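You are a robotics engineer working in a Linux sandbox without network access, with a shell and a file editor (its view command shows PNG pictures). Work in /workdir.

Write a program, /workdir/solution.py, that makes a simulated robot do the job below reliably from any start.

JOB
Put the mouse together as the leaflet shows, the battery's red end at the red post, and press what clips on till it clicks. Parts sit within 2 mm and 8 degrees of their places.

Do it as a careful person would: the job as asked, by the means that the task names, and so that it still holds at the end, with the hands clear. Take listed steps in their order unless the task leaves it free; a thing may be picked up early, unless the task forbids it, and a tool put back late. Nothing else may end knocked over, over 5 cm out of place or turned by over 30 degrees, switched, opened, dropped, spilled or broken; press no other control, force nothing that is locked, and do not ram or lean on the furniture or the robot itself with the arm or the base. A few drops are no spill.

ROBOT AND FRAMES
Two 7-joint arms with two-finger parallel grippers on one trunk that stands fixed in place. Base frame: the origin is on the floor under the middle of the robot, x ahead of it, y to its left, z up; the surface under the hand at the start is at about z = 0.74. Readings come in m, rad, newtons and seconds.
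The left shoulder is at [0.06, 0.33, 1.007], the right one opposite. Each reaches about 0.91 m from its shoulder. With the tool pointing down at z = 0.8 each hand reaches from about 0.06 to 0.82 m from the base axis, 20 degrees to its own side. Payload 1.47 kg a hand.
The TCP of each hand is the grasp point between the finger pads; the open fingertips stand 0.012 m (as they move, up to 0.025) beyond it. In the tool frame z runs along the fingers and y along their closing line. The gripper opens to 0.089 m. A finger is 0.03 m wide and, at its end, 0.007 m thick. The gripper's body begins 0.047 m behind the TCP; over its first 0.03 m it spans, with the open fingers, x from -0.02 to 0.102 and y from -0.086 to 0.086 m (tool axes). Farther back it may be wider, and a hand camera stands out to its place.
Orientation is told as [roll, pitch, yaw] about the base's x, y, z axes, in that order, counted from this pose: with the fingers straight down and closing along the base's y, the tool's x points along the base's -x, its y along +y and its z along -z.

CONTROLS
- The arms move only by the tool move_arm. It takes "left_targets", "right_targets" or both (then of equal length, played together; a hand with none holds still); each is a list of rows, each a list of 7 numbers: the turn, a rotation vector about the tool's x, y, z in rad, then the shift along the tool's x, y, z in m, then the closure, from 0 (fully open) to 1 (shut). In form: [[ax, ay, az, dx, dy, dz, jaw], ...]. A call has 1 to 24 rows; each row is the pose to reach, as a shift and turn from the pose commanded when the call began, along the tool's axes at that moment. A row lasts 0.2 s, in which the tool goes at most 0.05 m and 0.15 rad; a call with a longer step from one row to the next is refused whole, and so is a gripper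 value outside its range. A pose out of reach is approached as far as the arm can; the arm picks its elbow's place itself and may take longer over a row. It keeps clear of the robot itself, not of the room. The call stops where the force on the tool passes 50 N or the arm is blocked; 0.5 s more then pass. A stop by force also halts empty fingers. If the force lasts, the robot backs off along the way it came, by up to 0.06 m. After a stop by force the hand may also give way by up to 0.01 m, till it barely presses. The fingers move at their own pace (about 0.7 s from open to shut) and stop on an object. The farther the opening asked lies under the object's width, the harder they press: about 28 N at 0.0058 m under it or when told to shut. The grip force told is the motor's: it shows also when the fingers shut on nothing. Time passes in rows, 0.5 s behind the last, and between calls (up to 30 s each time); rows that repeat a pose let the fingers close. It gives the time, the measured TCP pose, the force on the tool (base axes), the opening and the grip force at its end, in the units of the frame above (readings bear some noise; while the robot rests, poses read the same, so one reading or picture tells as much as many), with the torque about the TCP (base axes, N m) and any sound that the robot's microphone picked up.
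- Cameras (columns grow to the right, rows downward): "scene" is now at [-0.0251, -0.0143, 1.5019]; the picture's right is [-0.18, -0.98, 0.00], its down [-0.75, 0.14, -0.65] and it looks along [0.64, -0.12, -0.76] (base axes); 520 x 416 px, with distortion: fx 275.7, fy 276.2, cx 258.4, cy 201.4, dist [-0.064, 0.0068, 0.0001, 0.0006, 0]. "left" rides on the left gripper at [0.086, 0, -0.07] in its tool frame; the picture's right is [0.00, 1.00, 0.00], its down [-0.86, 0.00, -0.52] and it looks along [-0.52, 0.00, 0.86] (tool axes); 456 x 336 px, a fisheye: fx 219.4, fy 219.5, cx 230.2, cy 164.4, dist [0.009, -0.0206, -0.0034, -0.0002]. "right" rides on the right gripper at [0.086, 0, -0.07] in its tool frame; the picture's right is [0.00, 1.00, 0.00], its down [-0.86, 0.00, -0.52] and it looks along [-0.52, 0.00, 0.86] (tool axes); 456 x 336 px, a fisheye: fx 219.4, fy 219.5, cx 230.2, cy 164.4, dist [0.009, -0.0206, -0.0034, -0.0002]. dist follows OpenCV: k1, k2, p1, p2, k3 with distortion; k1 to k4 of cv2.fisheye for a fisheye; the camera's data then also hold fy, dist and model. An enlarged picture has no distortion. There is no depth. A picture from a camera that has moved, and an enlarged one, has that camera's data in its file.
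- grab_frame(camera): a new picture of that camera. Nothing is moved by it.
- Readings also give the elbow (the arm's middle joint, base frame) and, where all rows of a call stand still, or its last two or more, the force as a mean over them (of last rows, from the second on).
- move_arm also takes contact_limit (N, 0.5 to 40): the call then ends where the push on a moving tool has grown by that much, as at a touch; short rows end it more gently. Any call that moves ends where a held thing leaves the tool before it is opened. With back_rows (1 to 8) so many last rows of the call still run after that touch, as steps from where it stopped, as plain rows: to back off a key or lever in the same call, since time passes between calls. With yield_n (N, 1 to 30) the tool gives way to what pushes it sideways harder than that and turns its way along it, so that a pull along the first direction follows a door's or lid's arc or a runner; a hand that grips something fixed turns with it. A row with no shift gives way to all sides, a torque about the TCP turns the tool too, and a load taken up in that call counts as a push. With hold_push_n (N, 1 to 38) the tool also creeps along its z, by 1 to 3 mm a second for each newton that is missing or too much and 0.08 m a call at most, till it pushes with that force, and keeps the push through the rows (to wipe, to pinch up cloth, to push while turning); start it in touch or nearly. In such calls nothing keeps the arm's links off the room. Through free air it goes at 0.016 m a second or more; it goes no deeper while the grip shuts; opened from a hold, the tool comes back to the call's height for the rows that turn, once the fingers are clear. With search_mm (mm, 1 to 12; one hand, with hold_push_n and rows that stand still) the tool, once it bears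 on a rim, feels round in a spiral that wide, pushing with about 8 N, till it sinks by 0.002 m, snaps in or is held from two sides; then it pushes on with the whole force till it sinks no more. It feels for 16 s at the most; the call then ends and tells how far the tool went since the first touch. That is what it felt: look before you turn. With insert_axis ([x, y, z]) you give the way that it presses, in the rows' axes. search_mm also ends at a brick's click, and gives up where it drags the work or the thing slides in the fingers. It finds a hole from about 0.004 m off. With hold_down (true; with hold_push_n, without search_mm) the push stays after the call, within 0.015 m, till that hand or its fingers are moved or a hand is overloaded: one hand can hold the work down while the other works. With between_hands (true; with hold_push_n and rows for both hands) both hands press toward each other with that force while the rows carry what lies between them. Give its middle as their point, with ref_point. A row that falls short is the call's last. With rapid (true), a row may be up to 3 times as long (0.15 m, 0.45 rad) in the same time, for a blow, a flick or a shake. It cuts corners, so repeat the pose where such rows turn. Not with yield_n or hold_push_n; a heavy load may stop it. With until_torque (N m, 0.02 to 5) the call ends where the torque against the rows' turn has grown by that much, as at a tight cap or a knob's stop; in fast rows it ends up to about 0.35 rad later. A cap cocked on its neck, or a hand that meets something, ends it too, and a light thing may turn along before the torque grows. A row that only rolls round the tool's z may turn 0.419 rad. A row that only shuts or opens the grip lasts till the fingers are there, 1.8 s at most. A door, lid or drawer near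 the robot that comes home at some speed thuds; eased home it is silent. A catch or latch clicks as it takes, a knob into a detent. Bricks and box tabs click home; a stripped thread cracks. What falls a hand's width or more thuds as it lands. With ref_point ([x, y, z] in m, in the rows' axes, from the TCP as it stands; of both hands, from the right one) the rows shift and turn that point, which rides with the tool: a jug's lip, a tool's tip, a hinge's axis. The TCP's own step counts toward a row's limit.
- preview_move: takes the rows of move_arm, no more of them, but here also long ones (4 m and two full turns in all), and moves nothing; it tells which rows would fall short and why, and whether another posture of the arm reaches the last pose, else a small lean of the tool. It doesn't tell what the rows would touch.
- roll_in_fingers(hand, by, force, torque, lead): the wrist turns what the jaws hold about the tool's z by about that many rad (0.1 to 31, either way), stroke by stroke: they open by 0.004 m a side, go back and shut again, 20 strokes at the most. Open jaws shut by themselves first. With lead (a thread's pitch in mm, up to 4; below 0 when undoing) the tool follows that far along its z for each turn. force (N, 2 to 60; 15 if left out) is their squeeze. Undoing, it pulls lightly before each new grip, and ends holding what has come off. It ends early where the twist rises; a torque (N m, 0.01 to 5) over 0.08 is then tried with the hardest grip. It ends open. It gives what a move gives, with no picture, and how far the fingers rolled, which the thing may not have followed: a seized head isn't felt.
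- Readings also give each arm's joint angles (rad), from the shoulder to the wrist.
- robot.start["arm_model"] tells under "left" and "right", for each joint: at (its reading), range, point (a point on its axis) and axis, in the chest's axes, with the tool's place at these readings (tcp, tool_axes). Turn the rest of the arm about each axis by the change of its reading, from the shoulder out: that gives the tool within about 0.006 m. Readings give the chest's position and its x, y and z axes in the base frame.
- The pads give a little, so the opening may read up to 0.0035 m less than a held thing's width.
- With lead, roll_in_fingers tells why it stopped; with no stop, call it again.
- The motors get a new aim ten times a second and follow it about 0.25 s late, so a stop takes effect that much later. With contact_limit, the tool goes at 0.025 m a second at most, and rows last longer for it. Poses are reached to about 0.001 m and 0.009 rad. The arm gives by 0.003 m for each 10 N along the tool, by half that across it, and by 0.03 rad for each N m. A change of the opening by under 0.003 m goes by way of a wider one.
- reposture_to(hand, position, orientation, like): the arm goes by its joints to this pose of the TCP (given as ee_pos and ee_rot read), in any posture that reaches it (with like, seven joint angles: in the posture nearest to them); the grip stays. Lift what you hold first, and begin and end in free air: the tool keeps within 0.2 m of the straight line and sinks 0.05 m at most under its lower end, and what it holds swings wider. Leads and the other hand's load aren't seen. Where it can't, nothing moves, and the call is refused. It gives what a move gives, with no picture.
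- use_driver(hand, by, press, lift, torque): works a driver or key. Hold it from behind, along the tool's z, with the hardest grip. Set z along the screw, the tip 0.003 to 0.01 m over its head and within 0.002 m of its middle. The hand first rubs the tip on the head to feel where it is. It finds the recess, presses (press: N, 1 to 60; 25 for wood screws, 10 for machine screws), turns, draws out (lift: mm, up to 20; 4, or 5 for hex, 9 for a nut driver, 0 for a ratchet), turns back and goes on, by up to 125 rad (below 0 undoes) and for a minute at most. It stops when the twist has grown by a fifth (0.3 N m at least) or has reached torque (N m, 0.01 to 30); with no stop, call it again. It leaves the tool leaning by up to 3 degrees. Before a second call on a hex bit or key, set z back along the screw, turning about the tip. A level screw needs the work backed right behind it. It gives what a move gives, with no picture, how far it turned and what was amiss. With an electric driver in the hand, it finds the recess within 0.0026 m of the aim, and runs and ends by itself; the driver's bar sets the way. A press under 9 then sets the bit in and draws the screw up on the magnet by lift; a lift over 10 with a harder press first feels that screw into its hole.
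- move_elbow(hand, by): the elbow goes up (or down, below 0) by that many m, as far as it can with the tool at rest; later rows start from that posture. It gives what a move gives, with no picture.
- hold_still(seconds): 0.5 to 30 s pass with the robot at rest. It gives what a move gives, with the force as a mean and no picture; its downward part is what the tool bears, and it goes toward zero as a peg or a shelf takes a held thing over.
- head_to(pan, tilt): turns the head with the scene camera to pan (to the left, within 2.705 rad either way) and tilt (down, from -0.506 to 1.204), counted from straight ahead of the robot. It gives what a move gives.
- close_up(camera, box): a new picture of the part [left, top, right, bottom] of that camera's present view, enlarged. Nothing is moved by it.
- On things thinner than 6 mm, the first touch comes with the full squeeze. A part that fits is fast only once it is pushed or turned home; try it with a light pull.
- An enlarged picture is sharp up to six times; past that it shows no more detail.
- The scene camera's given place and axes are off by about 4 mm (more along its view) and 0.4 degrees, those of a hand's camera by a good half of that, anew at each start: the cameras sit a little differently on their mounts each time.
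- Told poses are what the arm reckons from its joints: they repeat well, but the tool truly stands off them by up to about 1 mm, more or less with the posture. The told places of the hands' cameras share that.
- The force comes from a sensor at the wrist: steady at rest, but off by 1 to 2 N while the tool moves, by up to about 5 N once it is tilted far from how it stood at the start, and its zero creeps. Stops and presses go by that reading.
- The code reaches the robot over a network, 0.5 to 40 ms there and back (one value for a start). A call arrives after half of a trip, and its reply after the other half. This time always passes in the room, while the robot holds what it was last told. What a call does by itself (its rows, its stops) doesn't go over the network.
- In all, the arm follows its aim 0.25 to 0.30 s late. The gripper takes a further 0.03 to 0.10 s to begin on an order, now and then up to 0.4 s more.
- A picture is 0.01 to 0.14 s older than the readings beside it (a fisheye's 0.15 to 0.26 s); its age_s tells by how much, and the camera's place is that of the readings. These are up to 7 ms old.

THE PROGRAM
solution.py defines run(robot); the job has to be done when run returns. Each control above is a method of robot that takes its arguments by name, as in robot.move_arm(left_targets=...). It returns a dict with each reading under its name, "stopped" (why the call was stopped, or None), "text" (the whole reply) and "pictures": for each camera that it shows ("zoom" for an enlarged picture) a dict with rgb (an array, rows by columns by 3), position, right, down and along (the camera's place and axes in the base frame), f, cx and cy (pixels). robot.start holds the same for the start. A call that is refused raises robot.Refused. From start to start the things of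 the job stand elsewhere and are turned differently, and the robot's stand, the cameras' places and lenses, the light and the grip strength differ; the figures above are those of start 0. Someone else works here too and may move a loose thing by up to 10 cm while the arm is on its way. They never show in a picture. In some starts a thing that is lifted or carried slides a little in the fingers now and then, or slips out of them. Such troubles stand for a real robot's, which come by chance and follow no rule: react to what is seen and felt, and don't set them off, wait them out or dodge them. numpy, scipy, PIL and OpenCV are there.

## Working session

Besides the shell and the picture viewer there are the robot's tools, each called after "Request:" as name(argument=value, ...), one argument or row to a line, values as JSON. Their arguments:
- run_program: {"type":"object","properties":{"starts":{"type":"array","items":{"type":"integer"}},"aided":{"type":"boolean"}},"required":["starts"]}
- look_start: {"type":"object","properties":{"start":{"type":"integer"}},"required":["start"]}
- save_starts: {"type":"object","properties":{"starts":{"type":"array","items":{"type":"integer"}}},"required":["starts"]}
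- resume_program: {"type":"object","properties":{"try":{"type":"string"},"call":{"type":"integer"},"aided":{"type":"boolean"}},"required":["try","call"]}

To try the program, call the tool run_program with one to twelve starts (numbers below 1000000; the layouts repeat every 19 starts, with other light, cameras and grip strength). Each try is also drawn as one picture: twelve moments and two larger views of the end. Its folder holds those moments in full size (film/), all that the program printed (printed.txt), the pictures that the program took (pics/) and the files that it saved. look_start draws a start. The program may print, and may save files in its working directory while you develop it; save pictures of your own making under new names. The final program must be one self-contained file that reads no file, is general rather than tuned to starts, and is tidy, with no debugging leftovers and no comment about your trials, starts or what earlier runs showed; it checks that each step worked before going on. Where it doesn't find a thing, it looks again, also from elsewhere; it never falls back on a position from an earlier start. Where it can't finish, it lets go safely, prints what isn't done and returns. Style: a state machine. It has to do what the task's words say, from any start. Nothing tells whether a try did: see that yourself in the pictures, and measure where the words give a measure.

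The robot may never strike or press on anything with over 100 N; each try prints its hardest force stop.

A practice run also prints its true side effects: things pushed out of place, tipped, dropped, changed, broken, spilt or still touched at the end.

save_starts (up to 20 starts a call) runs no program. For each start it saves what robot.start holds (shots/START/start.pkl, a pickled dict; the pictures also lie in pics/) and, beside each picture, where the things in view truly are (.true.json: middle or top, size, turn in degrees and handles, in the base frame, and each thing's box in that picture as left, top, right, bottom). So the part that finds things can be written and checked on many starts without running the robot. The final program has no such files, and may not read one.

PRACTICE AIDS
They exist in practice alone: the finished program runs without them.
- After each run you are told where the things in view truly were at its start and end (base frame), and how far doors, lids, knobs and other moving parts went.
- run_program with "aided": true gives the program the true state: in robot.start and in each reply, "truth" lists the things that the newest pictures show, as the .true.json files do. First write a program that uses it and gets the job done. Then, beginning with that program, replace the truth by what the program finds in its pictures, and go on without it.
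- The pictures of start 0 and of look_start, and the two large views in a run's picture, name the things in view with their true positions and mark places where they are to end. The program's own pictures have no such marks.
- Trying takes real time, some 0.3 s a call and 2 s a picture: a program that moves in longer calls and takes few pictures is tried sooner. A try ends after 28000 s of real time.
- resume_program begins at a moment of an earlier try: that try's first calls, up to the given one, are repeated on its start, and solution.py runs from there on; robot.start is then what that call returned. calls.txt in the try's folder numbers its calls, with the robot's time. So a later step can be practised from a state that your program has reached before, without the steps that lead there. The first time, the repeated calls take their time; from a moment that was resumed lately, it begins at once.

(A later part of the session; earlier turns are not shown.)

```bash
cd /workdir; cat src/c_arm.py src/e_world.py
```

```text
# ---------------------------------------------------------------- arms

FULL_OPENING = 88.7
MOUNT = frame(rot(EY * -31.14 * DEG) @ rot(EZ * 90 * DEG), (85.67, 0, -70.29))
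FINGERS_DOWN = np.diag([1., -1., -1.])
WRIST_BEHIND, WRIST_OFFSET, STRETCH = 247., 76., 648.
EASY_JOINTS = [-3, -3, -3, -3, -2, 0.3, -2.75], [3, 3, 3, 3, 2, 3, 2.75]
PAD_HALF, PAD_SETBACK, PAD_LENGTH = 15., 2., 36.
FINGER = Mesh([prism(oblong(14.8, 19, y=-19.8, corner=2.7), -2.1, 0, pose=ON_EDGE),
               prism(oblong(16, 20.65, y=-20.35, corner=3.3), -7.1, -2.1, pose=ON_EDGE),
               block(-7.5, 7.5, 7.1, 14.3, -60, -10, UNSEEN)])


class Failure(Exception):
    """A step did not work; the state machine decides what to do about it."""


def tip_of(opening):
    """How far the fingertips stand beyond the TCP."""
    return np.sqrt(55 ** 2 - (opening / 2 - 9) ** 2) - 29.7


def both_sides(boxes):
    """Boxes given as (half length in x, from y, to y, from z, to z) and their mirror images, as pairs of corners."""
    return np.array([[(-x, min(side * y0, side * y1), z0), (x, max(side * y0, side * y1), z1)]
                     for x, y0, y1, z0, z1 in boxes for side in (1, -1)])


def finger_boxes(narrow, wide):
    """The room that the fingers' plates and ribs take while they move between two openings."""
    tip, inner, outer = tip_of(np.clip(18, narrow, wide)), narrow / 2, wide / 2
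    return both_sides([(15, inner, outer + 7.1, tip - 42, tip), (15.7, inner + 2, outer + 7.1, tip - 42, tip - 0.7),
                       (7.5, inner + 7, outer + 13.3, tip - 60, tip - 7.7)])


def finger_corners(opening):
    """The points of the fingers that touch a floor first."""
    plate = oblong(15.7, 20, y=-20, corner=3.3)[:10]
    layers = [(plate, 2.1), (plate, 7.1), (oblong(14.3, 0, y=-1.5)[:2], 0), (oblong(7.5, 0, y=-7.7)[:2], 13.3)]
    return np.array([(x, side * (opening / 2 + y), tip_of(opening) + z) for outline, y in layers for x, z in outline for side in (1, -1)])


def hand_boxes(opening):
    """The room that the links, the body, the camera and the wrist take."""
    tip, half = tip_of(opening), opening / 2
    links = both_sides([(9, half, half + 24, tip - 60, tip - 36), (9, half, half + 38, tip - 70, tip - 47)])
    knuckles = 60 + 0.31 * opening
    return np.concatenate([links, [[(-10, -knuckles, -100), (10, knuckles, -36 - 0.2 * opening)],
                                   [(-25, -52, -100), (25, 52, -47)], [(-38, -52, -150), (38, 52, -100)],
                                   [(-56, -16, -118), (0, 16, -80)], [(70, -16, -100), (108, 16, -62)],
                                   [(0, -16, -130), (90, 16, -85)], [(-40, -40, -290), (40, 40, -150)]]])


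def corners_of(boxes):
    return np.concatenate([np.where(choice, boxes[:, 0], boxes[:, 1]) for choice in itertools.product((0, 1), repeat=3)])


def finger_poses(tool, opening):
    return [tool @ turn(EZ, side) @ shift(0, opening / 2, tip_of(opening)) for side in (0, np.pi)]


def tool_axes(heading, lean=(0, 0, 0)):
    """Fingers down with the camera toward the heading, then leant by a rotation vector."""
    return rot(lean) @ rot(EZ * heading) @ FINGERS_DOWN


class Rig:
    """The robot's controls and its latest readings."""

    def __init__(self, robot):
        self.robot, self.readings = robot, dict(robot.start)
        self.arms = [Arm(self, 'left'), Arm(self, 'right')]

    def call(self, control, **arguments):
        try:
            reply = getattr(self.robot, control)(**arguments)
        except self.robot.Refused as refusal:
            raise Failure(f'{control} was refused: {refusal}')
        self.readings.update(reply)
        return reply

    def other(self, arm):
        return self.arms[arm is self.arms[0]]


class Arm:
    """One arm: its kinematics, its moves and its gripper."""

    def __init__(self, rig, side):
        self.rig, self.side, self.sign = rig, side, 1 if side == 'left' else -1
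        start = rig.readings
        model, chest = start['arm_model'][side], np.array(start['chest axes']).T
        chest = frame(chest, 1000 * np.array(start['chest position']))
        self.zero, self.limits = np.array(model['at']), np.array(model['range'])
        self.pivots = apply(chest, 1000 * np.array(model['point']))
        self.axes = unit(np.array(model['axis']) @ chest[:3, :3].T)
        tool = Rotation.from_matrix(np.array(model['tool_axes']).T).as_matrix()
        self.tool = chest @ frame(tool, 1000 * np.array(model['tcp']))
        self.shoulder = apply(chest, (60, 330 * self.sign, 0))
        self.lens = start['pictures'][side]
        self.mount, self.bias = MOUNT, np.zeros(3)
        self.aim, self.jaw = self.pose, self.opening

    def reading(self, name):
        return np.array(self.rig.readings[f'{self.side}_{name}'], float)

    @property
    def pose(self):
        axes = Rotation.from_euler('xyz', self.reading('ee_rot')).as_matrix() @ np.diag([-1., 1., -1.])
        return frame(axes, 1000 * self.reading('ee_pos') + self.bias)

    @property
    def opening(self):
        return 1000 * float(self.reading('opening'))

    @property
    def force(self):
        return self.reading('ft_force')

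    def forward(self, joints):
        """For rows of joint angles: the tool's axes and place, and a point on each joint's axis with its direction."""
        turned, place, pivots, axes = np.tile(np.eye(3), (len(joints), 1, 1)), np.zeros((len(joints), 3)), [], []
        for pivot, axis, angle in zip(self.pivots, self.axes, (joints - self.zero).T):
            pivots.append(turned @ pivot + place)
            axes.append(turned @ axis)
            turned = turned @ Rotation.from_rotvec(np.outer(angle, axis)).as_matrix()
            place = pivots[-1] - turned @ pivot
        return turned @ self.tool[:3, :3], turned @ self.tool[:3, 3] + place, np.stack(pivots, 1), np.stack(axes, 1)

    def attitude(self, pose):
        """The tool's lean, and its spin counted from where the camera faces away from the shoulder."""
        lean = turn_between(-EZ, pose[:3, 2])
        x = rot(-lean) @ pose[:3, 0]
        return lean, wrap(np.arctan2(x[1], x[0]) - self.bearing(pose[:3, 3] - WRIST_BEHIND * pose[:3, 2]))

    def bearing(self, point):
        return np.arctan2(point[1] - self.shoulder[1], point[0] - self.shoulder[0])

    def posed(self, position, lean, spin):
        wrist = position + WRIST_BEHIND * rot(lean) @ EZ
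        return frame(tool_axes(self.bearing(wrist) + spin, lean), position)

    def slack(self, pose):
        """How much farther the arm could stretch at this pose."""
        span = pose[:3, 3] - WRIST_BEHIND * pose[:3, 2] - self.shoulder
        along = span @ pose[:3, 2]
        return STRETCH - np.hypot(along, np.sqrt(max(span @ span - along ** 2, 0)) - WRIST_OFFSET)

    def solve(self, poses):
        """Joint angles of the natural, elbow-up posture at each pose, and whether the arm can take it."""
        poses = np.reshape(poses, (-1, 4, 4))
        joints = np.array([[-self.sign * self.bearing(pose[:3, 3] - WRIST_BEHIND * pose[:3, 2]), 0.4, 0, 1.6, 0, 1.2,
                            self.sign * self.attitude(pose)[1]] for pose in poses]).reshape(-1, 7)
        busy, solved = np.array([self.slack(pose) > 2 for pose in poses], bool), np.zeros(len(poses), bool)
        for _ in range(40):
            if not busy.any():
                break
            turned, place, pivots, axes = self.forward(joints[busy])
            twist = Rotation.from_matrix(poses[busy, :3, :3] @ turned.transpose(0, 2, 1)).as_rotvec()
            miss = np.c_[poses[busy, :3, 3] - place, 250 * twist]
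            columns = np.concatenate([np.cross(axes, place[:, None] - pivots), 250 * axes], 2)
            change = (columns @ np.linalg.solve(columns.transpose(0, 2, 1) @ columns + 60 * np.eye(6), miss[..., None]))[..., 0]
            joints[busy] += change * 0.4 / np.maximum(np.abs(change).max(1, keepdims=True), 0.4)
            solved[busy] = np.linalg.norm(miss, axis=1) < 1
            busy &= ~solved
        low, high = np.maximum(self.limits[:, 0] + 0.2, EASY_JOINTS[0]), np.minimum(self.limits[:, 1] - 0.2, EASY_JOINTS[1])
        return joints, solved & ((joints > low) & (joints < high)).all(1)

    def within_reach(self, pose, slack=10):
        """The pose, drawn toward the shoulder as far as is needed to reach it."""
        while self.slack(pose) < slack:
            pose = moved(pose, 3 * unit((self.shoulder - pose[:3, 3]) * [1, 1, 0]))
        return pose

    def boxes(self, pose, opening):
        """The boxes that hold the hand and the last joint but one, in the tool's frame."""
        toward = WRIST_OFFSET * unit(apply(inverse(pose), self.shoulder + 250 * EZ)[:2])
        joint = np.array([*toward, -WRIST_BEHIND])
        return np.concatenate([finger_boxes(opening, opening), hand_boxes(opening), [[joint - 48, joint + 48]]])

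    def run(self, poses, stride=40., rest=0, **options):
        """Go through the poses in straight rows; the reason if the arm was stopped, else None."""
        rows, previous = [], self.aim
        for pose in poses:
            count = max(np.linalg.norm(pose[:3, 3] - previous[:3, 3]) / stride,
                        angle_of(inverse(previous) @ pose) / (0.13 * min(stride / 20, 1)), 1)
            rows += [blend(previous, pose, share) for share in np.linspace(0, 1, int(np.ceil(count)) + 1)[1:]]
            previous = pose
        rows += [previous] * rest
        closure = float(np.clip(1 - self.jaw / FULL_OPENING, 0, 1))
        for first in range(0, len(rows), 24):
            batch = rows[first:first + 24]
            steps = [inverse(self.aim) @ pose for pose in batch]
            targets = [[*map(float, rotvec(step)), *map(float, step[:3, 3] / 1000), closure] for step in steps]
            reply = self.rig.call('move_arm', **{f'{self.side}_targets': targets}, **options)
            self.aim = frame(rot(rotvec(batch[-1])), batch[-1][:3, 3])
            short = np.linalg.norm(self.aim[:3, 3] - self.pose[:3, 3]) > 4 + 0.4 * np.linalg.norm(self.force)
            if reply['stopped'] or short or 'hold_push_n' in options:
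                self.aim = self.pose
                return reply['stopped'] or ('the arm fell short' if 'hold_push_n' not in options else None)
        return None

    def go(self, *poses, **options):
        reason = self.run(poses, **options)
        if reason:
            raise Failure(f'{self.side} arm: {reason}')

    def way(self, start, goal, spin=None):
        """Poses from start to goal that turn the wrist the way round which its last joint allows."""
        (lean0, spin0), (lean1, spin1) = self.attitude(start), self.attitude(goal)
        spin0 = spin0 if spin is None else spin + wrap(spin0 - spin)
        count = 1 + int(max(np.linalg.norm(goal[:3, 3] - start[:3, 3]) / 36,
                            (abs(spin1 - spin0) + np.linalg.norm(lean1 - lean0)) / 0.11))
        return [self.posed(start[:3, 3] + k * (goal[:3, 3] - start[:3, 3]), lean0 + k * (lean1 - lean0),
                           spin0 + k * (spin1 - spin0)) for k in np.arange(1, count + 1) / count]

    @property
    def spin(self):
        return self.sign * self.reading('joint angles')[6]

    def set_jaw(self, opening, rest=1):
        self.jaw = min(opening, FULL_OPENING)
        self.go(self.aim, rest=rest)

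    def settle(self, pose, across=np.eye(3), within=0.3, tries=6):
        """Go to a pose; the joints move in steps, so the aim is varied until the reading is near along the given axes."""
        offset, best = np.zeros(3), (np.inf, pose)
        for k in range(tries):
            self.go(moved(pose, offset), stride=15, rest=2)
            miss = across.T @ across @ (self.pose[:3, 3] - pose[:3, 3])
            if np.linalg.norm(miss) < within:
                return
            best = min(best, (np.linalg.norm(miss), self.aim), key=lambda entry: entry[0])
            offset = np.clip(0.6 * (offset - miss) + 0.35 * all_round(tries)[k], -0.8, 0.8)
        self.go(best[1], rest=2)


# ---------------------------------------------------------------- the table and what lies on it

TABLE = 740.
ROAM = 150.  # how far from the mat a part is looked for


class Thing:
    """A part or a fixture; the pose of a part is None while it is not known where it is."""

    def __init__(self, kind, pose=None):
        self.kind, self.pose = kind, pose
        self.sure, self.absent = False, []  # whether it was seen from near by, and where it was looked for in vain

    @property
    def middle(self):
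        return apply(self.pose, self.kind.mesh.centre)


def inside(points, box, grown=0.):
    x, y = points[..., 0], points[..., 1]
    return (x > box[0] - grown) & (x < box[1] + grown) & (y > box[2] - grown) & (y < box[3] + grown)


class World:
    """What is known of the table.  The station is the frame of the mouse, with its origin on the mat."""

    def __init__(self, station, leaflet):
        self.station, self.leaflet = station, leaflet
        self.base, self.board = Thing(BASE, station), Thing(PROJECT_BOARD, station)
        self.fixtures = [self.base] + [Thing(kind, station @ pose) for kind, pose in STANDS]
        self.parts = []
        baskets = [block(*box, -MAT_HEIGHT, BASKET_HEIGHT) for box in BASKETS]
        shirts = [block(*np.add(box, (25, -25, 25, -25)), BASKET_HEIGHT, SHIRT_HEIGHT) for box in BASKETS]
        self.furniture = Mesh(baskets + shirts)
        self.furniture_cloud = np.vstack([self.furniture.cloud(6), PROJECT_BOARD.cloud,
                                          apply(leaflet @ LEAFLET_LEAN, LEAFLET.cloud(5))])

    def things(self, but=None):
        return [thing for thing in self.fixtures + self.parts if thing is not but and thing.pose is not None]

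    def screens(self, but=None):
        furniture = [(PROJECT_BOARD.mesh, self.board.pose), (self.furniture, self.station), (LEAFLET, self.leaflet_pose)]
        return furniture + [(thing.kind.mesh, thing.pose) for thing in self.things(but)]

    @property
    def leaflet_pose(self):
        return self.station @ self.leaflet @ LEAFLET_LEAN

    def obstacles(self, about, but=None, fine=0., far=400.):
        """Points on the things and the furniture round a place; within the fine distance they lie close together."""
        clouds = [apply(self.station, self.furniture_cloud)]
        for thing in self.things(but):
            clouds.append(apply(thing.pose, thing.kind.sparse))
            if np.linalg.norm(thing.middle - about) < fine + thing.kind.mesh.radius:
                points = apply(thing.pose, thing.kind.cloud)
                clouds.append(points[np.linalg.norm(points - about, axis=1) < fine])
        points = np.vstack(clouds)
        return points[np.linalg.norm(points - about, axis=1) < far]

    def room(self, pose, boxes, points):
        """How far some boxes, given in the frame of a pose, stay from the points and from the furniture under them."""
        corners = apply(pose, corners_of(boxes))
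        least = (corners[:, 2] - self.ground(corners)).min()
        local = apply(inverse(pose), points[points[:, 2] > corners[:, 2].min() - least])
        local = local[((local > boxes[:, 0].min(0) - least) & (local < boxes[:, 1].max(0) + least)).all(1)]
        for low, high in boxes:
            least = min(least, np.linalg.norm(np.maximum(np.maximum(low - local, local - high), 0), axis=1).min(initial=least))
        return least

    def correct(self, change):
        self.station = change @ self.station
        for thing in [self.board, *self.things()]:
            thing.pose = change @ thing.pose

    def floor(self, points):
        """The height of the mat or the table under the points."""
        return self.station[2, 3] - MAT_HEIGHT * ~inside(apply(inverse(self.station), points), MAT)

    def ground(self, points):
        """The height of the furniture under the points: mat, table, baskets and leaflet."""
        local = apply(inverse(self.station), points)
        height = -MAT_HEIGHT * ~inside(local, MAT)
        for basket in BASKETS:
            height = np.where(inside(local, basket, -25), SHIRT_HEIGHT, np.where(inside(local, basket), BASKET_HEIGHT, height))
        local = apply(inverse(self.leaflet), local)
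        slope = np.minimum(local[..., 1] * np.tan(LEAFLET_SLOPE), LEAFLET_LENGTH * np.sin(LEAFLET_SLOPE)) - MAT_HEIGHT + 3
        behind = inside(local, (-LEAFLET_WIDTH / 2, LEAFLET_WIDTH / 2, 0, LEAFLET_LENGTH))
        return self.station[2, 3] + np.where(behind, slope, height)

    def gap_under(self, kind, pose):
        points = apply(pose, kind.sparse)
        return (points[:, 2] - self.floor(points)).min()

    def laid(self, kind, view, pixel, attitude):
        """The poses in which a part, seen at a pixel, rests on the mat or the table."""
        height = self.station[2, 3] - ((kind.mesh.hull - kind.mesh.centre) @ attitude[2]).min()
        poses = [frame(attitude, view.on_level(pixel, height - lower) - attitude @ kind.mesh.centre)
                 for lower in np.arange(MAT_HEIGHT + 1)]
        gaps = np.abs([self.gap_under(kind, pose) for pose in poses])
        return [pose for pose, gap in zip(poses, gaps) if gap < gaps.min() + 0.1]

    def clashes(self, part, pose):
        """Whether a part at this pose would be well inside of the furniture or of another thing."""
        points = apply(pose, part.kind.sparse)
        if (self.ground(points) > points[:, 2] + 4).mean() > 0.2:
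            return True
        for thing in self.things(part):
            if np.linalg.norm(thing.middle - points.mean(0)) < thing.kind.mesh.radius + part.kind.mesh.radius:
                if (thing.kind.depth(apply(inverse(thing.pose), points)) > -1).mean() > 0.5:
                    return True
        return False

    def open_ground(self, view, part):
        """A mask of where a picture shows the mat or the table round it, and none of the other things."""
        pixels = np.mgrid[:view.size[0]:4, :view.size[1]:4].T + 1.5
        level = self.station[2, 3]
        free = inside(apply(inverse(self.station), view.on_level(pixels, level)), MAT, ROAM)
        for height in (0, BASKET_HEIGHT - 1):
            free &= self.ground(view.on_level(pixels, level + height)) < level + max(height, 25)
        mask = cv2.resize(free.astype('f4'), tuple(view.size), interpolation=cv2.INTER_NEAREST)
        for thing in self.things(part):
            if view.within(view.pixels(thing.middle), -200):
                outline = cv2.convexHull(view.pixels(apply(thing.pose, thing.kind.mesh.hull)).astype('i4'))
                cv2.polylines(cv2.fillPoly(mask, [outline], 0), [outline], True, 0, 3)
        return mask

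    def guesses(self, part, views, pixels, downs, keep=8):
        """Poses of a part that is seen near one of these pixels of the first view, the likeliest first."""
        kind, view, screens = part.kind, views[0], self.screens(part)
        turns = attitudes(kind, downs)
        found = sorted((entry for pixel in pixels for entry in match(
            kind, view, pixel, self.floor(view.on_level(pixel, self.station[2, 3])), turns)[:8 * keep]), key=lambda e: -e[0])
        poses = []
        for _, attitude, pixel in found:
            if len(poses) < keep:
                poses += [pose for pose in self.laid(kind, view, pixel, attitude)
                          if not any(kind.alike(pose, other) for other in poses) and not self.clashes(part, pose)]
        return ranked(self.refined(kind, pose, views, screens) for pose in poses)

    def search(self, part, views, pixels, enough, known=()):
        """Guesses of a part's pose: first as it would rest on the flat and, if none is good enough, turned any way."""
        guesses = [self.refined(part.kind, pose, views, self.screens(part)) for pose in known]
        guesses = ranked(guesses + self.guesses(part, views, pixels, part.kind.downs))
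        if not guesses or guesses[0].score < enough:
            guesses = ranked(guesses + self.guesses(part, views, pixels, all_round(70), keep=16))
        return self.polished(part, views, guesses) if guesses and (len(views) > 1 or guesses[0].score < 2.5) else guesses

    def rested(self, part, pose, views):
        """The pose, squared up if the part rests flat on one of its sides."""
        kind, screens = part.kind, self.screens(part)
        pose = fit(kind.mesh, kind.levelled(pose), views, (1, 1, 1, 0.05, 0.05, 0.05), (4, 3, 3), screens, kind.paints)
        tilt = min((turn_between(pose[:3, :3] @ same[:3, :3] @ down, -EZ) for same in kind.symmetries for down in kind.downs),
                   key=np.linalg.norm)
        if np.linalg.norm(tilt) * kind.mesh.radius > 0.7:
            return pose
        pose = twisted(pose, tilt, apply(pose, kind.mesh.centre))
        return fit(kind.mesh, pose, views, (1, 1, 1, 1e-4, 1e-4, 0.05), (3, 3), screens, kind.paints)

    def polished(self, part, views, guesses):
        """The guesses with those that come of nudging the best one or turning it by quarter turns."""
        kind, screens, view = part.kind, self.screens(part), views[0]
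        for variants in (quarter_turns, nudges, nudges):
            best, poses = guesses[0], []
            for pose in variants(kind, best.pose):
                if len(views) == 1:
                    middle = apply(pose, kind.mesh.centre)
                    pose = min(self.laid(kind, view, view.pixels(middle), pose[:3, :3]),
                               key=lambda laid: np.linalg.norm(laid[:3, 3] - pose[:3, 3]))
                poses.append(pose)
            guesses = ranked([*guesses, *(self.refined(kind, pose, views, screens) for pose in poses)])
            if variants is nudges and guesses[0].score < best.score + 0.2:
                break
        return guesses

    @staticmethod
    def refined(kind, pose, views, screens):
        blur = kind.mesh.radius * views[0].scale(apply(pose, kind.mesh.centre)) / COARSE_RADIUS
        reaches = [int(max(3, k * blur)) for k in (4, 3, 2, 1, 0)]
        play = (3, 3, 0.5 if len(views) == 1 else 3, 0.1, 0.1, 0.3)
        return judge(kind, fit(kind.mesh, pose, views, play, reaches, screens, kind.paints), views, screens)


def ranked(guesses):
    return sorted(guesses, key=lambda guess: -guess.score)


def quarter_turns(kind, pose):
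    """The other poses in which a part fills nearly the same box."""
    size, poses = np.ptp(kind.mesh.hull, axis=0), [pose]
    for matrix in Rotation.create_group('O').as_matrix():
        other = pose @ twisted(np.eye(4), rotvec(matrix), kind.mesh.centre)
        if np.abs(np.log(np.abs(matrix) @ size / size)).max() < 0.5 and not any(kind.alike(other, known) for known in poses):
            poses.append(other)
    return poses[1:]


def nudges(kind, pose):
    size, middle = np.ptp(kind.mesh.hull, axis=0), apply(pose, kind.mesh.centre)
    return [other for k, axis in enumerate(pose[:3, :3].T) for way in (1, -1)
            for other in (moved(pose, way * axis * (1 + size[k] / 6)), twisted(pose, way * axis * 0.3, middle))]


def board_in(view):
    """The station as the outline of the green mat tells it, or None."""
    mask = cv2.morphologyEx(mat_pixels(view.rgb).astype('u1'), cv2.MORPH_OPEN, np.ones((3, 3)))
    contours = cv2.findContours(mask, cv2.RETR_EXTERNAL, cv2.CHAIN_APPROX_NONE)[0]
    for contour in sorted(contours, key=cv2.contourArea, reverse=True)[:3]:
        rim = view.on_level(contour[:, 0], TABLE + MAT_HEIGHT)
        middle, (length, width), angle = cv2.minAreaRect(rim[:, :2].astype('f4'))
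        if length < width:
            length, width, angle = width, length, angle + 90
        if abs(length - MAT[1] + MAT[0]) < 40 and abs(width - MAT[3] + MAT[2]) < 40:
            stations = [shift(*middle, TABLE + MAT_HEIGHT) @ turn(EZ, (angle + way) * DEG) @ shift(y=-(MAT[2] + MAT[3]) / 2)
                        for way in (0, 180)]
            dark = [sampled(view.paint('black'), view.pixels(apply(station, BASE.sparse))[None]).mean() for station in stations]
            filled = cv2.fillPoly(np.zeros_like(view.rgb), [cv2.convexHull(contour)], (99, 99, 99))
            station = fit(Mesh([block(*MAT, -0.5, 0)]), stations[np.argmax(dark)], [View(filled, view.focal, view.centre, view.pose)],
                          play=(20, 20, 20, 0.01, 0.01, 0.05), reaches=(16, 10, 5), wobble=0.01)
            return fit(STATION, station, [view], play=(5, 5, 5, 0.01, 0.01, 0.01), reaches=(4, 4, 3, 3), wobble=0.01)
    return None


def leaflet_in(view, station):
    """Where the foot of the leaflet stands, in the station's frame."""
    maps = view.edge_maps()
    places = np.array(list(itertools.product(np.arange(-220, 220, 2.), np.arange(MAT[3], 230, 1.5), [0])))
    best = -1, None
    for yaw in np.arange(-8, 8.1, 0.7) * DEG:
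        pose = station @ shift(y=160) @ turn(EZ, yaw) @ LEAFLET_LEAN
        points, tangents, _ = LEAFLET.outline(apply(inverse(pose), view.eye), 30 / view.focal)
        points, tangents = points[points[:, 1] < 70], tangents[points[:, 1] < 70]
        normals = view.project(pose, points, tangents)[1]
        pixels = view.pixels(apply(pose, points) + (places[:, None] - [0, 160, 0]) @ station[:3, :3].T)
        x, y = np.clip(np.round(pixels).astype(int), 0, view.size - 1).transpose(2, 0, 1)
        scores = (maps[sixteenths(normals) % 8, y, x] * view.within(pixels)).sum(1)
        if scores.max() > best[0]:
            best = scores.max(), shift(*places[scores.argmax()]) @ turn(EZ, yaw)
    return best[1]
```

```bash
cd /workdir; cat src/d_vision.py
```

```text
# ---------------------------------------------------------------- pictures

MAT_COLOUR = np.array([96., 125., 103.])
COARSE_RADIUS, COARSE_REACH = 20, 14

Trace = collections.namedtuple('Trace', 'points pixels normals offsets strengths shares')
Guess = collections.namedtuple('Guess', 'pose score')


def mat_pixels(rgb):
    red, green, blue = rgb.astype('f4').transpose(2, 0, 1)
    return (green > 1.12 * red) & (green > 1.12 * blue) & (green < 1.55 * red) & (green > 30)


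def blurred(image, sigma):
    return cv2.GaussianBlur(image, (0, 0), sigma)


def sampled(image, pixels):
    """The image's values at an array (rows by columns by 2) of pixels."""
    pixels = pixels.astype('f4')
    return cv2.remap(image, pixels[..., 0], pixels[..., 1], cv2.INTER_LINEAR, borderMode=cv2.BORDER_REPLICATE)


def sixteenths(directions):
    return np.round(np.arctan2(directions[:, 1], directions[:, 0]) * 8 / np.pi).astype(int) % 16


def credit(edge):
    """What a point of an outline adds to the score of a pose, by the strength of the edge there."""
    return 1 - 2 * np.exp(-edge / 0.4)


def fitting(inside, outside):
    """By how much the paint on its two sides strengthens or weakens a rim."""
    return 0.45 + inside * (1.05 - 0.55 * outside) - 0.2 * outside


def shares(pixels, normals):
    """Weights by which edges that run too close together in the picture count as one."""
    if len(pixels) < 2:
        return np.ones(len(pixels))
    a, b = cKDTree(pixels).query_pairs(3.5, output_type='ndarray').T
    overlap = (1 - np.linalg.norm(pixels[a] - pixels[b], axis=1) / 4) * 1.5 * (normals[a] * normals[b]).sum(1) ** 2
    return 1 / (1 + np.bincount(np.r_[a, b], np.r_[overlap, overlap], len(pixels)))


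def visible(points, eye, screens):
    """Which points lie behind none of the screens, given as (mesh, pose)."""
    shown, rays = np.ones(len(points), bool), unit(points - eye)
    for mesh, pose in screens:
        middle = apply(pose, mesh.centre) - eye
        near = shown & (middle @ middle - (rays @ middle) ** 2 < mesh.radius ** 2)
        if near.any():
            shown[near] = ~mesh.hides(apply(inverse(pose), points[near]), apply(inverse(pose), eye), 0.8)
    return shown


class View:
    """A picture without distortion, with the pose of its camera and what of the robot is in its way."""

    def __init__(self, rgb, focal, centre, pose, screens=()):
        self.rgb, self.focal, self.centre, self.pose, self.screens = rgb, focal, np.array(centre), pose, list(screens)
        self.colours = blurred(rgb, 0.8)
        self.image = 22 * np.sqrt(self.colours + 15)
        self.size = np.array(rgb.shape[1::-1])
        self.grain = 0.5 + 0.5 * np.median(np.linalg.norm(self.image[::4, 2::4] - self.image[::4, :-2:4], axis=2))
        self.paints, self.telling = {}, np.ones(rgb.shape[:2], 'f4')

    @property
    def eye(self):
        return self.pose[:3, 3]

    def pixels(self, points):
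        seen = (points - self.eye) @ self.pose[:3, :3]
        return self.centre + self.focal * seen[..., :2] / np.maximum(seen[..., 2:], 1)

    def on_level(self, pixels, height):
        """Where the rays through the pixels come to a height."""
        rays = ((pixels - self.centre) / self.focal) @ self.pose[:3, :2].T + self.pose[:3, 2]
        return self.eye + rays * (height - self.eye[2]) / np.minimum(rays[..., 2:], -1e-3)

    def scale(self, point):
        """Pixels to the millimetre at a point."""
        return self.focal / max((point - self.eye) @ self.pose[:3, 2], 1)

    def within(self, pixels, border=3):
        return ((pixels > border) & (pixels < self.size - 1 - border)).all(-1)

    def cropped(self, pixel, zoom, half):
        image = blurred(self.rgb, 0.4 / zoom) if zoom < 0.8 else self.rgb
        grid = (np.mgrid[:2 * half + 1, :2 * half + 1].T - half) / zoom + pixel
        crop = View(sampled(image, grid), self.focal * zoom, (self.centre - pixel) * zoom + half, self.pose)
        crop.telling = sampled(self.telling, grid)
        return crop

    def discount(self, mesh, pose):
        """Marks the edges of a piece of furniture, which tell nothing of a part."""
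        points = apply(pose, mesh.outline(apply(inverse(pose), self.eye), 2 / self.focal)[0])
        for point in points[self.within(self.pixels(points))]:
            cv2.circle(self.telling, np.round(self.pixels(point)).astype(int), int(3 + self.scale(point)), 0.3, -1)

    def paint(self, name):
        """How well each pixel matches a paint, from 0 to 1."""
        if name not in self.paints:
            red, green, blue = np.log(self.colours + 8).transpose(2, 0, 1)
            tones = red - green, blue - green, np.maximum(np.maximum(red, green), blue) - np.log(MAT_COLOUR[1] + 8)
            excess = sum((np.maximum(np.maximum(low - tone, tone - high), 0) / (0.02 + 0.15 * (high - low))) ** 2
                         for tone, (low, high) in zip(tones, PAINTS[name]))
            self.paints[name] = np.exp(-excess).astype('f4')
        return self.paints[name]

    def strength(self, gradient):
        """A gradient as the strength of an edge, from 0 to 1."""
        above = np.maximum(gradient - self.grain, 0)
        return above / (above + 5)

    def gradients(self):
        """The squared gradient as a vector of twice its angle, in which the colours add up."""
        across, down = cv2.Sobel(self.image, -1, 1, 0) / 8, cv2.Sobel(self.image, -1, 0, 1) / 8
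        return (across ** 2 - down ** 2).sum(2), 2 * (across * down).sum(2)

    def edge_maps(self):
        """The strength of the edges across each of eight directions."""
        straight, slanted = self.gradients()
        squares = (straight * np.cos(a) + slanted * np.sin(a) for a in np.arange(8) * np.pi / 4)
        return np.array([blurred(self.strength(np.sqrt(np.maximum(square, 0))), 1.1) for square in squares], 'f4')

    def project(self, pose, points, tangents):
        """Pixels of edge points, and the edges' normals in the picture (outward on a rim)."""
        pixels = self.pixels(apply(pose, points))
        along = unit(self.pixels(apply(pose, points + 0.01 * tangents)) - pixels)
        return pixels, np.c_[-along[:, 1], along[:, 0]]

    def shows(self, points, screens):
        return self.within(self.pixels(points)) & visible(points, self.eye, [*screens, *self.screens])

    def trace(self, mesh, pose, screens, reach, names=()):
        """Follows the mesh's visible edges in the picture, up to so many pixels to either side."""
        points, tangents, paints = mesh.outline(apply(inverse(pose), self.eye), 4 / self.focal)
        shown = self.shows(apply(pose, points), screens)
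        if not shown.any():
            return None
        pixels, normals = self.project(pose, points[shown], tangents[shown])
        steps = np.arange(-reach - 2, reach + 3)
        lines = pixels[:, None] + steps[:, None] * normals[:, None]
        profiles = np.mean([sampled(self.image, lines + k * normals[:, None, ::-1] * [-1, 1]) for k in (-1.5, 0, 1.5)], 0)
        slope = np.linalg.norm(profiles[:, 2:] - profiles[:, :-2], axis=2) / 2
        before, here, after = slope[:, :-2], slope[:, 1:-1], slope[:, 2:]
        peaks = (here >= before) & (here > after)
        offsets = steps[2:-2] + peaks * 0.5 * (before - after) / np.minimum(before - 2 * here + after, -1e-6)
        strengths, paints = peaks * self.strength(here), paints[shown]
        side = normals[:, None] * max(2.5, 0.6 * self.scale(apply(pose, mesh.centre)))
        for k, name in enumerate(names):
            factors = fitting(*(sampled(self.paint(name), lines[:, 2:-2] + way * side) for way in (-1, 1)))
            strengths[paints == k] *= factors[paints == k]
        best = np.arange(len(pixels)), (strengths * np.exp(-2 * (offsets / reach) ** 2)).argmax(1)
        return Trace(apply(pose, points[shown]), pixels, normals, offsets[best], strengths[best],
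                     shares(pixels, normals))

    def sensitivity(self, trace):
        """How far each edge point moves along its normal, in pixels, for each millimetre that it moves in space."""
        seen = (trace.points - self.eye) @ self.pose[:3, :3]
        inward = -(trace.normals * seen[:, :2]).sum(1) / seen[:, 2]
        return self.focal / seen[:, 2:] * np.c_[trace.normals, inward] @ self.pose[:3, :3].T


def slide(view, mesh, pose, screens, reach):
    """The shift across the line of sight, up to so many millimetres, that lays the mesh's edges best on the picture's."""
    middle = apply(pose, mesh.centre)
    zoom = min(1., 20 / reach / view.scale(middle))
    crop = view.cropped((view.size - 1) / 2, zoom, int(view.size.max() * zoom / 2))
    points, tangents, _ = mesh.outline(apply(inverse(pose), view.eye), 2 / crop.focal)
    shown = view.shows(apply(pose, points), screens)
    if not shown.any():
        return np.zeros(3)
    pixels, normals = crop.project(pose, points[shown], tangents[shown])
    steps = int(reach * crop.scale(middle)) + 1
    maps = np.pad(crop.edge_maps(), ((0, 0), (steps + 1, steps + 1), (steps + 1, steps + 1)))
    windows = np.lib.stride_tricks.sliding_window_view(maps, (2 * steps + 1, 2 * steps + 1), (1, 2))
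    x, y = np.round(pixels).astype(int).T + 1
    scores = np.tensordot(shares(2 * pixels, normals), windows[sixteenths(normals) % 8, y, x], 1)
    row, column = divmod(scores.argmax(), 2 * steps + 1)
    return view.pose[:3, :2] @ (np.array([column, row]) - steps) / crop.scale(middle)


def robust_step(rows, offsets, strengths, spreads, drift, width):
    """The change of the unknowns that explains most offsets; each unknown has a spread and has drifted already."""
    change, stiffness = np.zeros(len(spreads)), np.asarray(spreads, float) ** -2
    for widening in (3, 2, 1.4, 1, 1, 1):
        weights = strengths / (1 + ((offsets - rows @ change) / (width * widening)) ** 2) ** 2 / 4
        change = np.linalg.solve(rows.T @ (rows * weights[:, None]) + np.diag(stiffness),
                                 rows.T @ (weights * offsets) - stiffness * drift)
    return change


def fit(mesh, pose, views, play, reaches, screens=(), paints=(), axes=np.eye(3), wobble=0.1):
    """Moves a pose until the mesh's edges lie on those of the pictures.

    The play tells how far it may shift along the axes and turn about them; each camera may be off by the wobble.
    """
    spreads = np.r_[play, np.full(3 * len(views), wobble)]
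    drift = np.zeros(len(spreads))
    for reach in reaches:
        middle, found = apply(pose, mesh.centre), []
        for k, view in enumerate(views):
            own = slice(6 + 3 * k, 9 + 3 * k)
            trace = view.trace(mesh, moved(pose, drift[own]), screens, reach, paints)
            if trace is not None:
                rows = np.zeros((len(trace.points), len(spreads)))
                rows[:, own] = view.sensitivity(trace)
                rows[:, :6] = np.c_[rows[:, own] @ axes, np.cross(trace.points - middle, rows[:, own]) @ axes]
                found.append((rows, trace.offsets, trace.strengths * trace.shares))
        if not found:
            break
        change = robust_step(*map(np.concatenate, zip(*found)), spreads, drift, 0.3 * reach)
        pose, drift = moved(twisted(pose, axes @ change[3:6], middle), axes @ change[:3]), drift + change
    return pose


def judge(kind, pose, views, screens=()):
    """How well the pictures bear a pose out: 2 and more for a part in plain view, below 0 where it is not."""
    score = 0.
    for view in views:
        trace = view.trace(kind.mesh, pose, screens, 3, kind.paints)
        if trace is None:
            continue
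        scale = view.scale(apply(pose, kind.mesh.centre))
        edges = trace.strengths * np.exp(-0.5 * (trace.offsets / max(0.9, 0.25 * scale)) ** 2)
        edges *= sampled(view.telling, trace.pixels[None])[0]
        score += credit(edges) @ trace.shares * 4 / scale / kind.mesh.radius
        for point, normal, name in kind.marks:
            spot = apply(pose, [point])
            if (view.eye - spot[0]) @ pose[:3, :3] @ normal >= 0 and view.shows(spot, screens)[0]:
                score += 2 * sampled(view.paint(name), view.pixels(spot)[None])[0, 0] - 1
    return Guess(pose, score / len(views))


def attitudes(kind, downs):
    """The ways in which a part may be turned while one of these directions points down."""
    found = []
    for down in downs:
        level = rot(turn_between(down, -EZ))
        found += [rot(EZ * yaw * 12 * DEG) @ level for yaw in range(30 // kind.folds_about(down))]
    return found


def hot_spots(kind, view, scale, mask, count):
    """Pixels where a part's paint stands out or meets with edges of more than one direction."""
    size = 0.45 * kind.mesh.radius * scale
    shrink = min(1., 3 / size)

    def soft(image, sigma=size):
        return blurred(cv2.resize(image * mask, None, fx=shrink, fy=shrink, interpolation=cv2.INTER_AREA), sigma * shrink)

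    straight, slanted = view.gradients()
    square = np.hypot(straight, slanted) + 1e-6
    edges = view.strength(np.sqrt(square)) * view.telling
    corners = np.maximum(soft(edges) - np.hypot(soft(edges * straight / square), soft(edges * slanted / square)), 0)
    paint = np.max([view.paint(name) for name in kind.paints], 0)
    own = np.max([view.paint(name) for name in kind.paints if name != 'black'], 0)
    spots = []
    for heat in ((soft(own) - 0.7 * soft(own, 3 * size)) * corners ** 0.2, soft(paint) * corners ** 0.7):
        rows, columns = np.nonzero((heat == cv2.dilate(heat, np.ones((5, 5)))) & (heat > 0.005))
        order = np.argsort(-heat[rows, columns])[:count]
        spots += [spot for spot in (np.c_[columns, rows][order] + 0.5) / shrink - 0.5
                  if all(np.linalg.norm(spot - other) > 0.6 * size for other in spots)]
    return spots


def match(kind, view, pixel, floor, turns):
    """Slides the part's outline over the picture round a pixel: (score, attitude, pixel of its middle), best first."""
    mesh = kind.mesh
    zoom = COARSE_RADIUS / mesh.radius / view.scale(view.on_level(pixel, floor + mesh.radius / 2))
    half = 2 * COARSE_RADIUS + COARSE_REACH
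    crop = view.cropped(pixel, zoom, half)
    edges = np.tile(1.15 * crop.edge_maps() * crop.telling, (2, 1, 1))
    grid = np.mgrid[:2 * half + 1, :2 * half + 1].T
    sides = [2.5 * np.array([np.cos(a), np.sin(a)]) for a in np.arange(16) * np.pi / 8]
    rims = [edges * [fitting(sampled(paint, grid - side), sampled(paint, grid + side)) for side in sides]
            for paint in map(crop.paint, kind.paints)]
    width = 2 * COARSE_REACH + 1
    windows = np.lib.stride_tricks.sliding_window_view(credit(np.array([edges, *rims])), (width, width), (2, 3))
    found = []
    for attitude in turns:
        middle = view.on_level(pixel, floor - ((mesh.hull - mesh.centre) @ attitude[2]).min())
        pose = frame(attitude, middle - attitude @ mesh.centre)
        points, tangents, paints = mesh.sketch((view.eye - pose[:3, 3]) @ attitude)
        pixels, normals = crop.project(pose, points, tangents)
        x, y = np.clip(np.round(pixels).astype(int) - COARSE_REACH, 0, 2 * (half - COARSE_REACH)).T
        scores = np.tensordot(shares(2 * pixels, normals), windows[(paints + 1) % (len(rims) + 1), sixteenths(normals), y, x], 1)
        row, column = divmod(scores.argmax(), width)
        found.append((scores[row, column] / 10, attitude, pixel + (np.array([column, row]) - COARSE_REACH) / zoom))
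    return sorted(found, key=lambda entry: -entry[0])
```

```bash
cd /workdir; cat src/f_looking.py
```

```text
# ---------------------------------------------------------------- getting about and looking

CRUISE = 110.  # height of the TCP over the mat between two places
PARKING = (370., 400., 1000.)
SHARPEST = 1316.  # focal length beyond which an enlarged picture of a hand camera shows no more


class Pilot:
    """Moves the hands through free air, one at a time."""

    def __init__(self, rig):
        self.rig, self.world, self.out = rig, None, None

    def parking(self, arm):
        return arm.posed(np.multiply(PARKING, (1, arm.sign, 1)), np.zeros(3), -0.6 * arm.sign)

    def start(self):
        """Opens the hands and takes the arms aside, into their natural postures."""
        for arm in self.rig.arms:
            arm.jaw = FULL_OPENING
            arm.go(*arm.way(arm.aim, self.parking(arm), arm.spin))
            self.straighten(arm)

    def straighten(self, arm):
        natural = arm.solve(arm.aim)[0][0]
        if np.abs(natural - arm.reading('joint angles')).max() > 0.25:
            self.rig.call('reposture_to', hand=arm.side, position=arm.reading('ee_pos').tolist(),
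                          orientation=arm.reading('ee_rot').tolist(), like=natural.tolist())
            arm.aim = arm.pose

    def park(self):
        if self.out:
            self.travel(self.out, self.parking(self.out))
            self.straighten(self.out)
            self.out = None

    def route(self, arm, start, goal, opening, load=()):
        """Poses from one place in free air to another that keep the hand and its load clear of everything, or None."""
        points = self.world.obstacles(self.world.station[:3, 3], far=900)

        def room(pose):
            return self.world.room(pose, np.array([*arm.boxes(pose, opening), *load]), points)

        def lifted(pose, height, back):
            rise = max(self.world.station[2, 3] + height - pose[2, 3], 0)
            return arm.within_reach(moved(pose, rise * EZ + back * unit((arm.shoulder - pose[:3, 3]) * [1, 1, 0])))

        ends = [(pose[:3, 3], room(pose)) for pose in (start, goal)]
        for height, back in ((None, 0), (CRUISE, 0), (CRUISE, 70), (CRUISE + 50, 0), (CRUISE + 50, 140)):
            stops = [start, goal] if height is None else [
                start, lifted(start, height, 0), lifted(start, height, back), lifted(goal, height, back), lifted(goal, height, 0), goal]
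            poses = [pose for a, b in zip(stops, stops[1:]) if np.abs(a - b).max() > 1e-6 for pose in arm.way(a, b)]
            poses = [arm.within_reach(pose, 4) for pose in poses[:-1]] + [goal]
            checked = [*poses, *(blend(a, b, 0.5) for a, b in zip([start, *poses], poses))]
            if all(room(pose) > min(20, *(0.6 * free - 1 + 0.1 * np.linalg.norm(pose[:3, 3] - place) for place, free in ends))
                   for pose in checked) and arm.solve(poses)[1].mean() > 0.85:
                return poses
        return None

    def travel(self, arm, goal, load=(), rest=0):
        if self.out is not arm:
            self.park()
        self.out = arm
        poses = self.route(arm, arm.aim, goal, max(arm.jaw, arm.opening), load)
        if poses is None:
            raise Failure(f'no clear way for the {arm.side} hand')
        arm.go(*poses, rest=rest)


class Eyes:
    """Takes the pictures."""

    def __init__(self, rig, pilot):
        self.rig, self.pilot, self.gains = rig, pilot, {}
        self.scene_fix, self.calibrated = np.eye(4), []

    def enlarged(self, camera, box):
        return self.rig.call('close_up', camera=camera, box=[float(edge) for edge in box])['pictures']['zoom']

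    def balanced(self, camera, rgb):
        mat = mat_pixels(rgb)
        if mat.mean() > 0.08:
            self.gains[camera] = MAT_COLOUR / np.median(rgb[mat], axis=0)
        return (rgb * self.gains.get(camera, 1.)).astype('f4')

    def scene_view(self, boxes):
        """One view made of enlarged pictures of the head's camera."""
        pictures = [self.enlarged('scene', box) for box in boxes]
        focal = min(picture['f'] for picture in pictures)
        spans = [((np.array([[0, 0], p['rgb'].shape[1::-1]]) - [p['cx'], p['cy']]) * focal / p['f']) for p in pictures]
        low, high = np.min(spans, (0, 1)), np.max(spans, (0, 1))
        rgb = np.zeros((*(high - low).astype(int)[::-1], 3), 'u1')
        for picture, span in zip(pictures, spans):
            mapping = np.c_[np.eye(2) * focal / picture['f'], span[0] - low]
            cv2.warpAffine(picture['rgb'], mapping, rgb.shape[1::-1], rgb, cv2.INTER_CUBIC, cv2.BORDER_TRANSPARENT)
        return View(self.balanced('scene', rgb), focal, -low, self.scene_fix @ camera_pose(pictures[0]))

    def head_to(self, pan, tilt):
        self.rig.call('head_to', pan=float(pan), tilt=float(tilt))
        self.rig.call('hold_still', seconds=1.)

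    def hand_view(self, arm, point, half):
        """An enlarged picture from a hand at rest, of so many millimetres to each side of a point."""
        camera, lens = arm.pose @ arm.mount, arm.lens
        seen = apply(inverse(camera), point)
        angle = np.arctan2(np.linalg.norm(seen[:2]), seen[2])
        bent = angle * (1 + sum(k * angle ** (2 * n + 2) for n, k in enumerate(lens['dist'])))
        size = np.array(lens['rgb'].shape[1::-1])
        reach = np.clip(lens['f'] * np.arctan2(half, np.linalg.norm(seen)), size[0] / 2 * lens['f'] / SHARPEST, 150)
        pixel = np.clip([lens['cx'], lens['cy']] + lens['f'] * bent * unit(seen[:2]), reach, size - reach)
        picture = self.enlarged(arm.side, [*(pixel - reach), *(pixel + reach)])
        return View(self.balanced(arm.side, picture['rgb']), picture['f'], (picture['cx'], picture['cy']), camera,
                    [(FINGER, pose) for pose in finger_poses(arm.pose, arm.opening)])

    def viewpoints(self, arm, target, points, but, distance):
        """Poses from which a hand sees a target, each with the share of the points that are in plain view."""
        world, poses = self.pilot.world, []
        outward = np.cross(unit((target - arm.shoulder) * [1, 1, 0]), EZ)
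        for heading, lean, aside in itertools.product(np.arange(12) * 30 * DEG, (0, 17, 34), (0, -20)):
            axes = tool_axes(arm.bearing(target) + heading + 15 * DEG, outward * lean * DEG)
            ray = axes @ rot(EY * -aside * DEG) @ MOUNT[:3, 2]
            if -ray[2] > np.cos(55 * DEG):
                poses.append(frame(axes, target - distance * ray - axes @ MOUNT[:3, 3]))
        obstacles, screens, found = world.obstacles(target), world.screens(but), []
        for pose, reached in zip(poses, arm.solve(poses)[1]):
            if reached and arm.slack(pose) > 8 and world.room(pose, arm.boxes(pose, FULL_OPENING), obstacles) > 15:
                fingers = [(FINGER, finger) for finger in finger_poses(pose, FULL_OPENING)]
                found.append((pose, visible(points, apply(pose, MOUNT[:3, 3]), screens + fingers).mean()))
        return found

    def tour(self, arm, target, points, but, half, distance=175.):
        """Views of a target, one after the other, each from a direction as new as can be had."""
        options, rays = self.viewpoints(arm, target, points, but, distance), []

        def merit(option):
            pose, share = option
            ray, (lean, spin) = unit(target - apply(pose, MOUNT[:3, 3])), arm.attitude(pose)
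            novelty = min([1.] + [np.arccos(min(ray @ other, 1)) for other in rays])
            return 3 * share + 3 * novelty - 2 * abs(ray[2] + 0.8) - np.linalg.norm(lean) - 0.15 * abs(spin - arm.spin)

        while options:
            pose = options.pop(int(np.argmax([merit(option) for option in options])))[0]
            arm.jaw = FULL_OPENING
            self.pilot.travel(arm, pose, rest=5)
            rays.append(unit(target - apply(pose, MOUNT[:3, 3])))
            yield self.hand_view(arm, target, half)

    def calibrate(self, arm):
        """Finds how a hand's camera sits, from views of the base and of its own fingers."""
        world = self.pilot.world
        tour = self.tour(arm, world.base.middle, apply(world.base.pose, BASE.sparse[::9]), world.base, 72)
        views = list(itertools.islice(tour, 4))
        if len(views) < 3:
            raise Failure(f'the {arm.side} hand cannot see the base')
        sights = [(view, BASE.mesh, None) for view in views]
        for opening in (60, 24):
            self.pilot.travel(arm, arm.within_reach(moved(arm.aim, 20 * EZ)))
            arm.set_jaw(opening, rest=5)
            view = self.hand_view(arm, apply(arm.pose, (0, 0, tip_of(opening) - 10)), opening / 2 + 14)
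            sights += [(view, FINGER, finger) for finger in finger_poses(arm.pose, arm.opening)]
        base, change = fit_mount(sights, world.base.pose, world.screens(world.base))
        arm.mount = arm.mount @ change
        if min(judge(BASE, base, [view]).score for view in views) < 0:
            arm.mount = MOUNT
            raise Failure(f'the {arm.side} camera does not show the base as expected')
        if self.calibrated:
            arm.bias = world.base.pose[:3, 3] - base[:3, 3]
            arm.aim = moved(arm.aim, arm.bias)
        else:
            level = frame(rot(turn_between(base[:3, 2], EZ)) @ base[:3, :3], base[:3, 3])
            self.scene_fix = level @ inverse(world.station) @ self.scene_fix
            world.correct(level @ inverse(world.station))
        self.calibrated.append(arm)


class Scout:
    """Finds the station and the parts: roughly with the head's camera, then closely with a hand's."""

    ORDER = CIRCUIT_BOARD, WHEEL, PALM_SHELL, BATTERY, PINK_COVER, GREY_COVER, RECEIVER, LENS, WEIGHT, SWITCH, BUTTON

    def __init__(self, rig, pilot, eyes):
        self.rig, self.pilot, self.eyes, self.world = rig, pilot, eyes, None
        self.lens = rig.readings['pictures']['scene']

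    def find_station(self):
        """Turns the head to the project board; the world as that shows it, and the view."""
        size = np.array(self.lens['rgb'].shape[1::-1])
        for pan, tilt in itertools.product((0, -0.5, 0.5), (0.87, 0.65)):
            self.eyes.head_to(pan, tilt)
            station = board_in(self.eyes.scene_view([(*0.15 * size, *0.85 * size)]))
            if station is not None:
                self.eyes.head_to(np.arctan2(station[1, 3], station[0, 3]), tilt)
                view = self.overview(station, 80)
                station = board_in(view)
                if station is not None:
                    self.world = self.pilot.world = World(station, leaflet_in(view, station))
                    return view
        raise Failure('the project board is not to be seen')

    def overview(self, station, margin):
        """A sharp view of the mat and of so much of the table round it."""
        camera = self.eyes.scene_fix @ camera_pose(self.rig.call('grab_frame', camera='scene')['pictures']['scene'])
        corners = list(itertools.product((MAT[0] - margin, MAT[1] + margin), (MAT[2] - margin, MAT[3] + margin), [0]))
        seen = apply(inverse(camera) @ station, corners)
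        size, tile = np.array(self.lens['rgb'].shape[1::-1]), self.lens['f'] * np.array([0.33, 0.264])
        pixels = np.clip([self.lens['cx'], self.lens['cy']] + self.lens['f'] * seen[:, :2] / seen[:, 2:], 0, size)
        low, high = pixels.min(0), pixels.max(0)
        lines = [np.linspace(a, b - t, int(np.ceil((b - a - t) / (0.88 * t))) + 1) for a, b, t in zip(low, high, tile)]
        return self.eyes.scene_view([(*corner, *(corner + tile)) for corner in itertools.product(*lines)])

    def survey(self, parts, view):
        """Gives each of the parts its likeliest pose in a view from the head."""
        world = self.world
        view.discount(PROJECT_BOARD.mesh, world.station)
        view.discount(LEAFLET, world.leaflet_pose)
        for part in parts:
            part.pose = None
        for part in sorted(parts, key=lambda part: self.ORDER.index(part.kind)):
            kind, mask = part.kind, world.open_ground(view, part)
            if kind in ON_STANDS and not part.absent:
                part.pose = world.station @ ON_STANDS[kind]
                continue
            for spot in part.absent:
                cv2.circle(mask, view.pixels(spot).astype(int), int(kind.mesh.radius * view.scale(spot)), 0, -1)
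            pixels = hot_spots(kind, view, view.scale(world.station[:3, 3]), mask, 8)
            guesses = world.search(part, [view], pixels, 1.5)
            part.pose, part.sure = guesses[0].pose if guesses else None, False

    def locate(self, part, arm):
        """Looks at a part from near by, and from several sides; whether it was where it was thought to be."""
        world, kind, middle = self.world, part.kind, part.middle
        views, guesses = [], [Guess(part.pose, 0.)]
        tour = self.eyes.tour(arm, middle, apply(part.pose, kind.sparse[::5]), part, kind.mesh.radius + 22)
        for view in itertools.islice(tour, 4):
            view.discount(PROJECT_BOARD.mesh, world.station)
            views.insert(0, view)
            if len(views) > 1:
                mask = world.open_ground(view, part)
                pixels = [view.pixels(middle), *hot_spots(kind, view, view.scale(middle), mask, 3)]
                guesses = world.search(part, views, pixels, 1.5, [guess.pose for guess in guesses[:3]])
                rival = max([guess.score for guess in guesses if not kind.alike(guess.pose, guesses[0].pose)], default=-9)
                if guesses[0].score > max(2.2 - 0.4 * len(views), rival + 1.2 - 0.3 * len(views)):
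                    part.pose, part.sure = world.rested(part, guesses[0].pose, views), True
                    return True
                if guesses[0].score < 0.5 * len(views) - 1.5:
                    break
        part.absent.append(middle)
        return False


def camera_pose(picture):
    axes = np.array([picture['right'], picture['down'], picture['along']]).T
    return frame(Rotation.from_matrix(axes).as_matrix(), 1000 * np.array(picture['position']))


def fit_mount(sights, base, screens):
    """The pose of the base and the change of a camera's mount that fit views of the base and of the fingers."""
    spreads = np.r_[20, 20, 20, 0.002, 0.002, 0.02, 4, 4, 4, 0.01, 0.01, 0.01, np.full(3 * len(sights), 0.15)]
    drift, mount = np.zeros(len(spreads)), np.eye(4)
    drift[12:] = np.ravel([slide(view, mesh, base, (), 14) if pose is None else slide(view, mesh, pose, view.screens, 4)
                           for view, mesh, pose in sights])
    for reach in (7, 6, 5, 4, 3, 3):
        found = []
        for k, (view, mesh, finger) in enumerate(sights):
            own = slice(12 + 3 * k, 15 + 3 * k)
            trace = view.trace(mesh, moved(base if finger is None else finger, drift[own]), screens if finger is None else (), reach)
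            if trace is None:
                continue
            rows = np.zeros((len(trace.points), len(spreads)))
            rows[:, own] = pull = view.sensitivity(trace)
            if finger is None:
                rows[:, :6] = np.c_[pull, np.cross(trace.points - base[:3, 3], pull)]
            rows[:, 6:12] = -np.c_[pull @ view.pose[:3, :3], np.cross(trace.points - view.eye, pull) @ view.pose[:3, :3]]
            found.append((rows, trace.offsets, trace.strengths * trace.shares))
        change = robust_step(*map(np.concatenate, zip(*found)), spreads, drift, 0.3 * reach)
        base, drift = moved(twisted(base, change[3:6], base[:3, 3]), change[:3]), drift + change
        step = frame(rot(change[9:12]), change[6:9])
        mount = mount @ step
        for view in {view for view, _, _ in sights}:
            view.pose = view.pose @ step
    return base, mount
```

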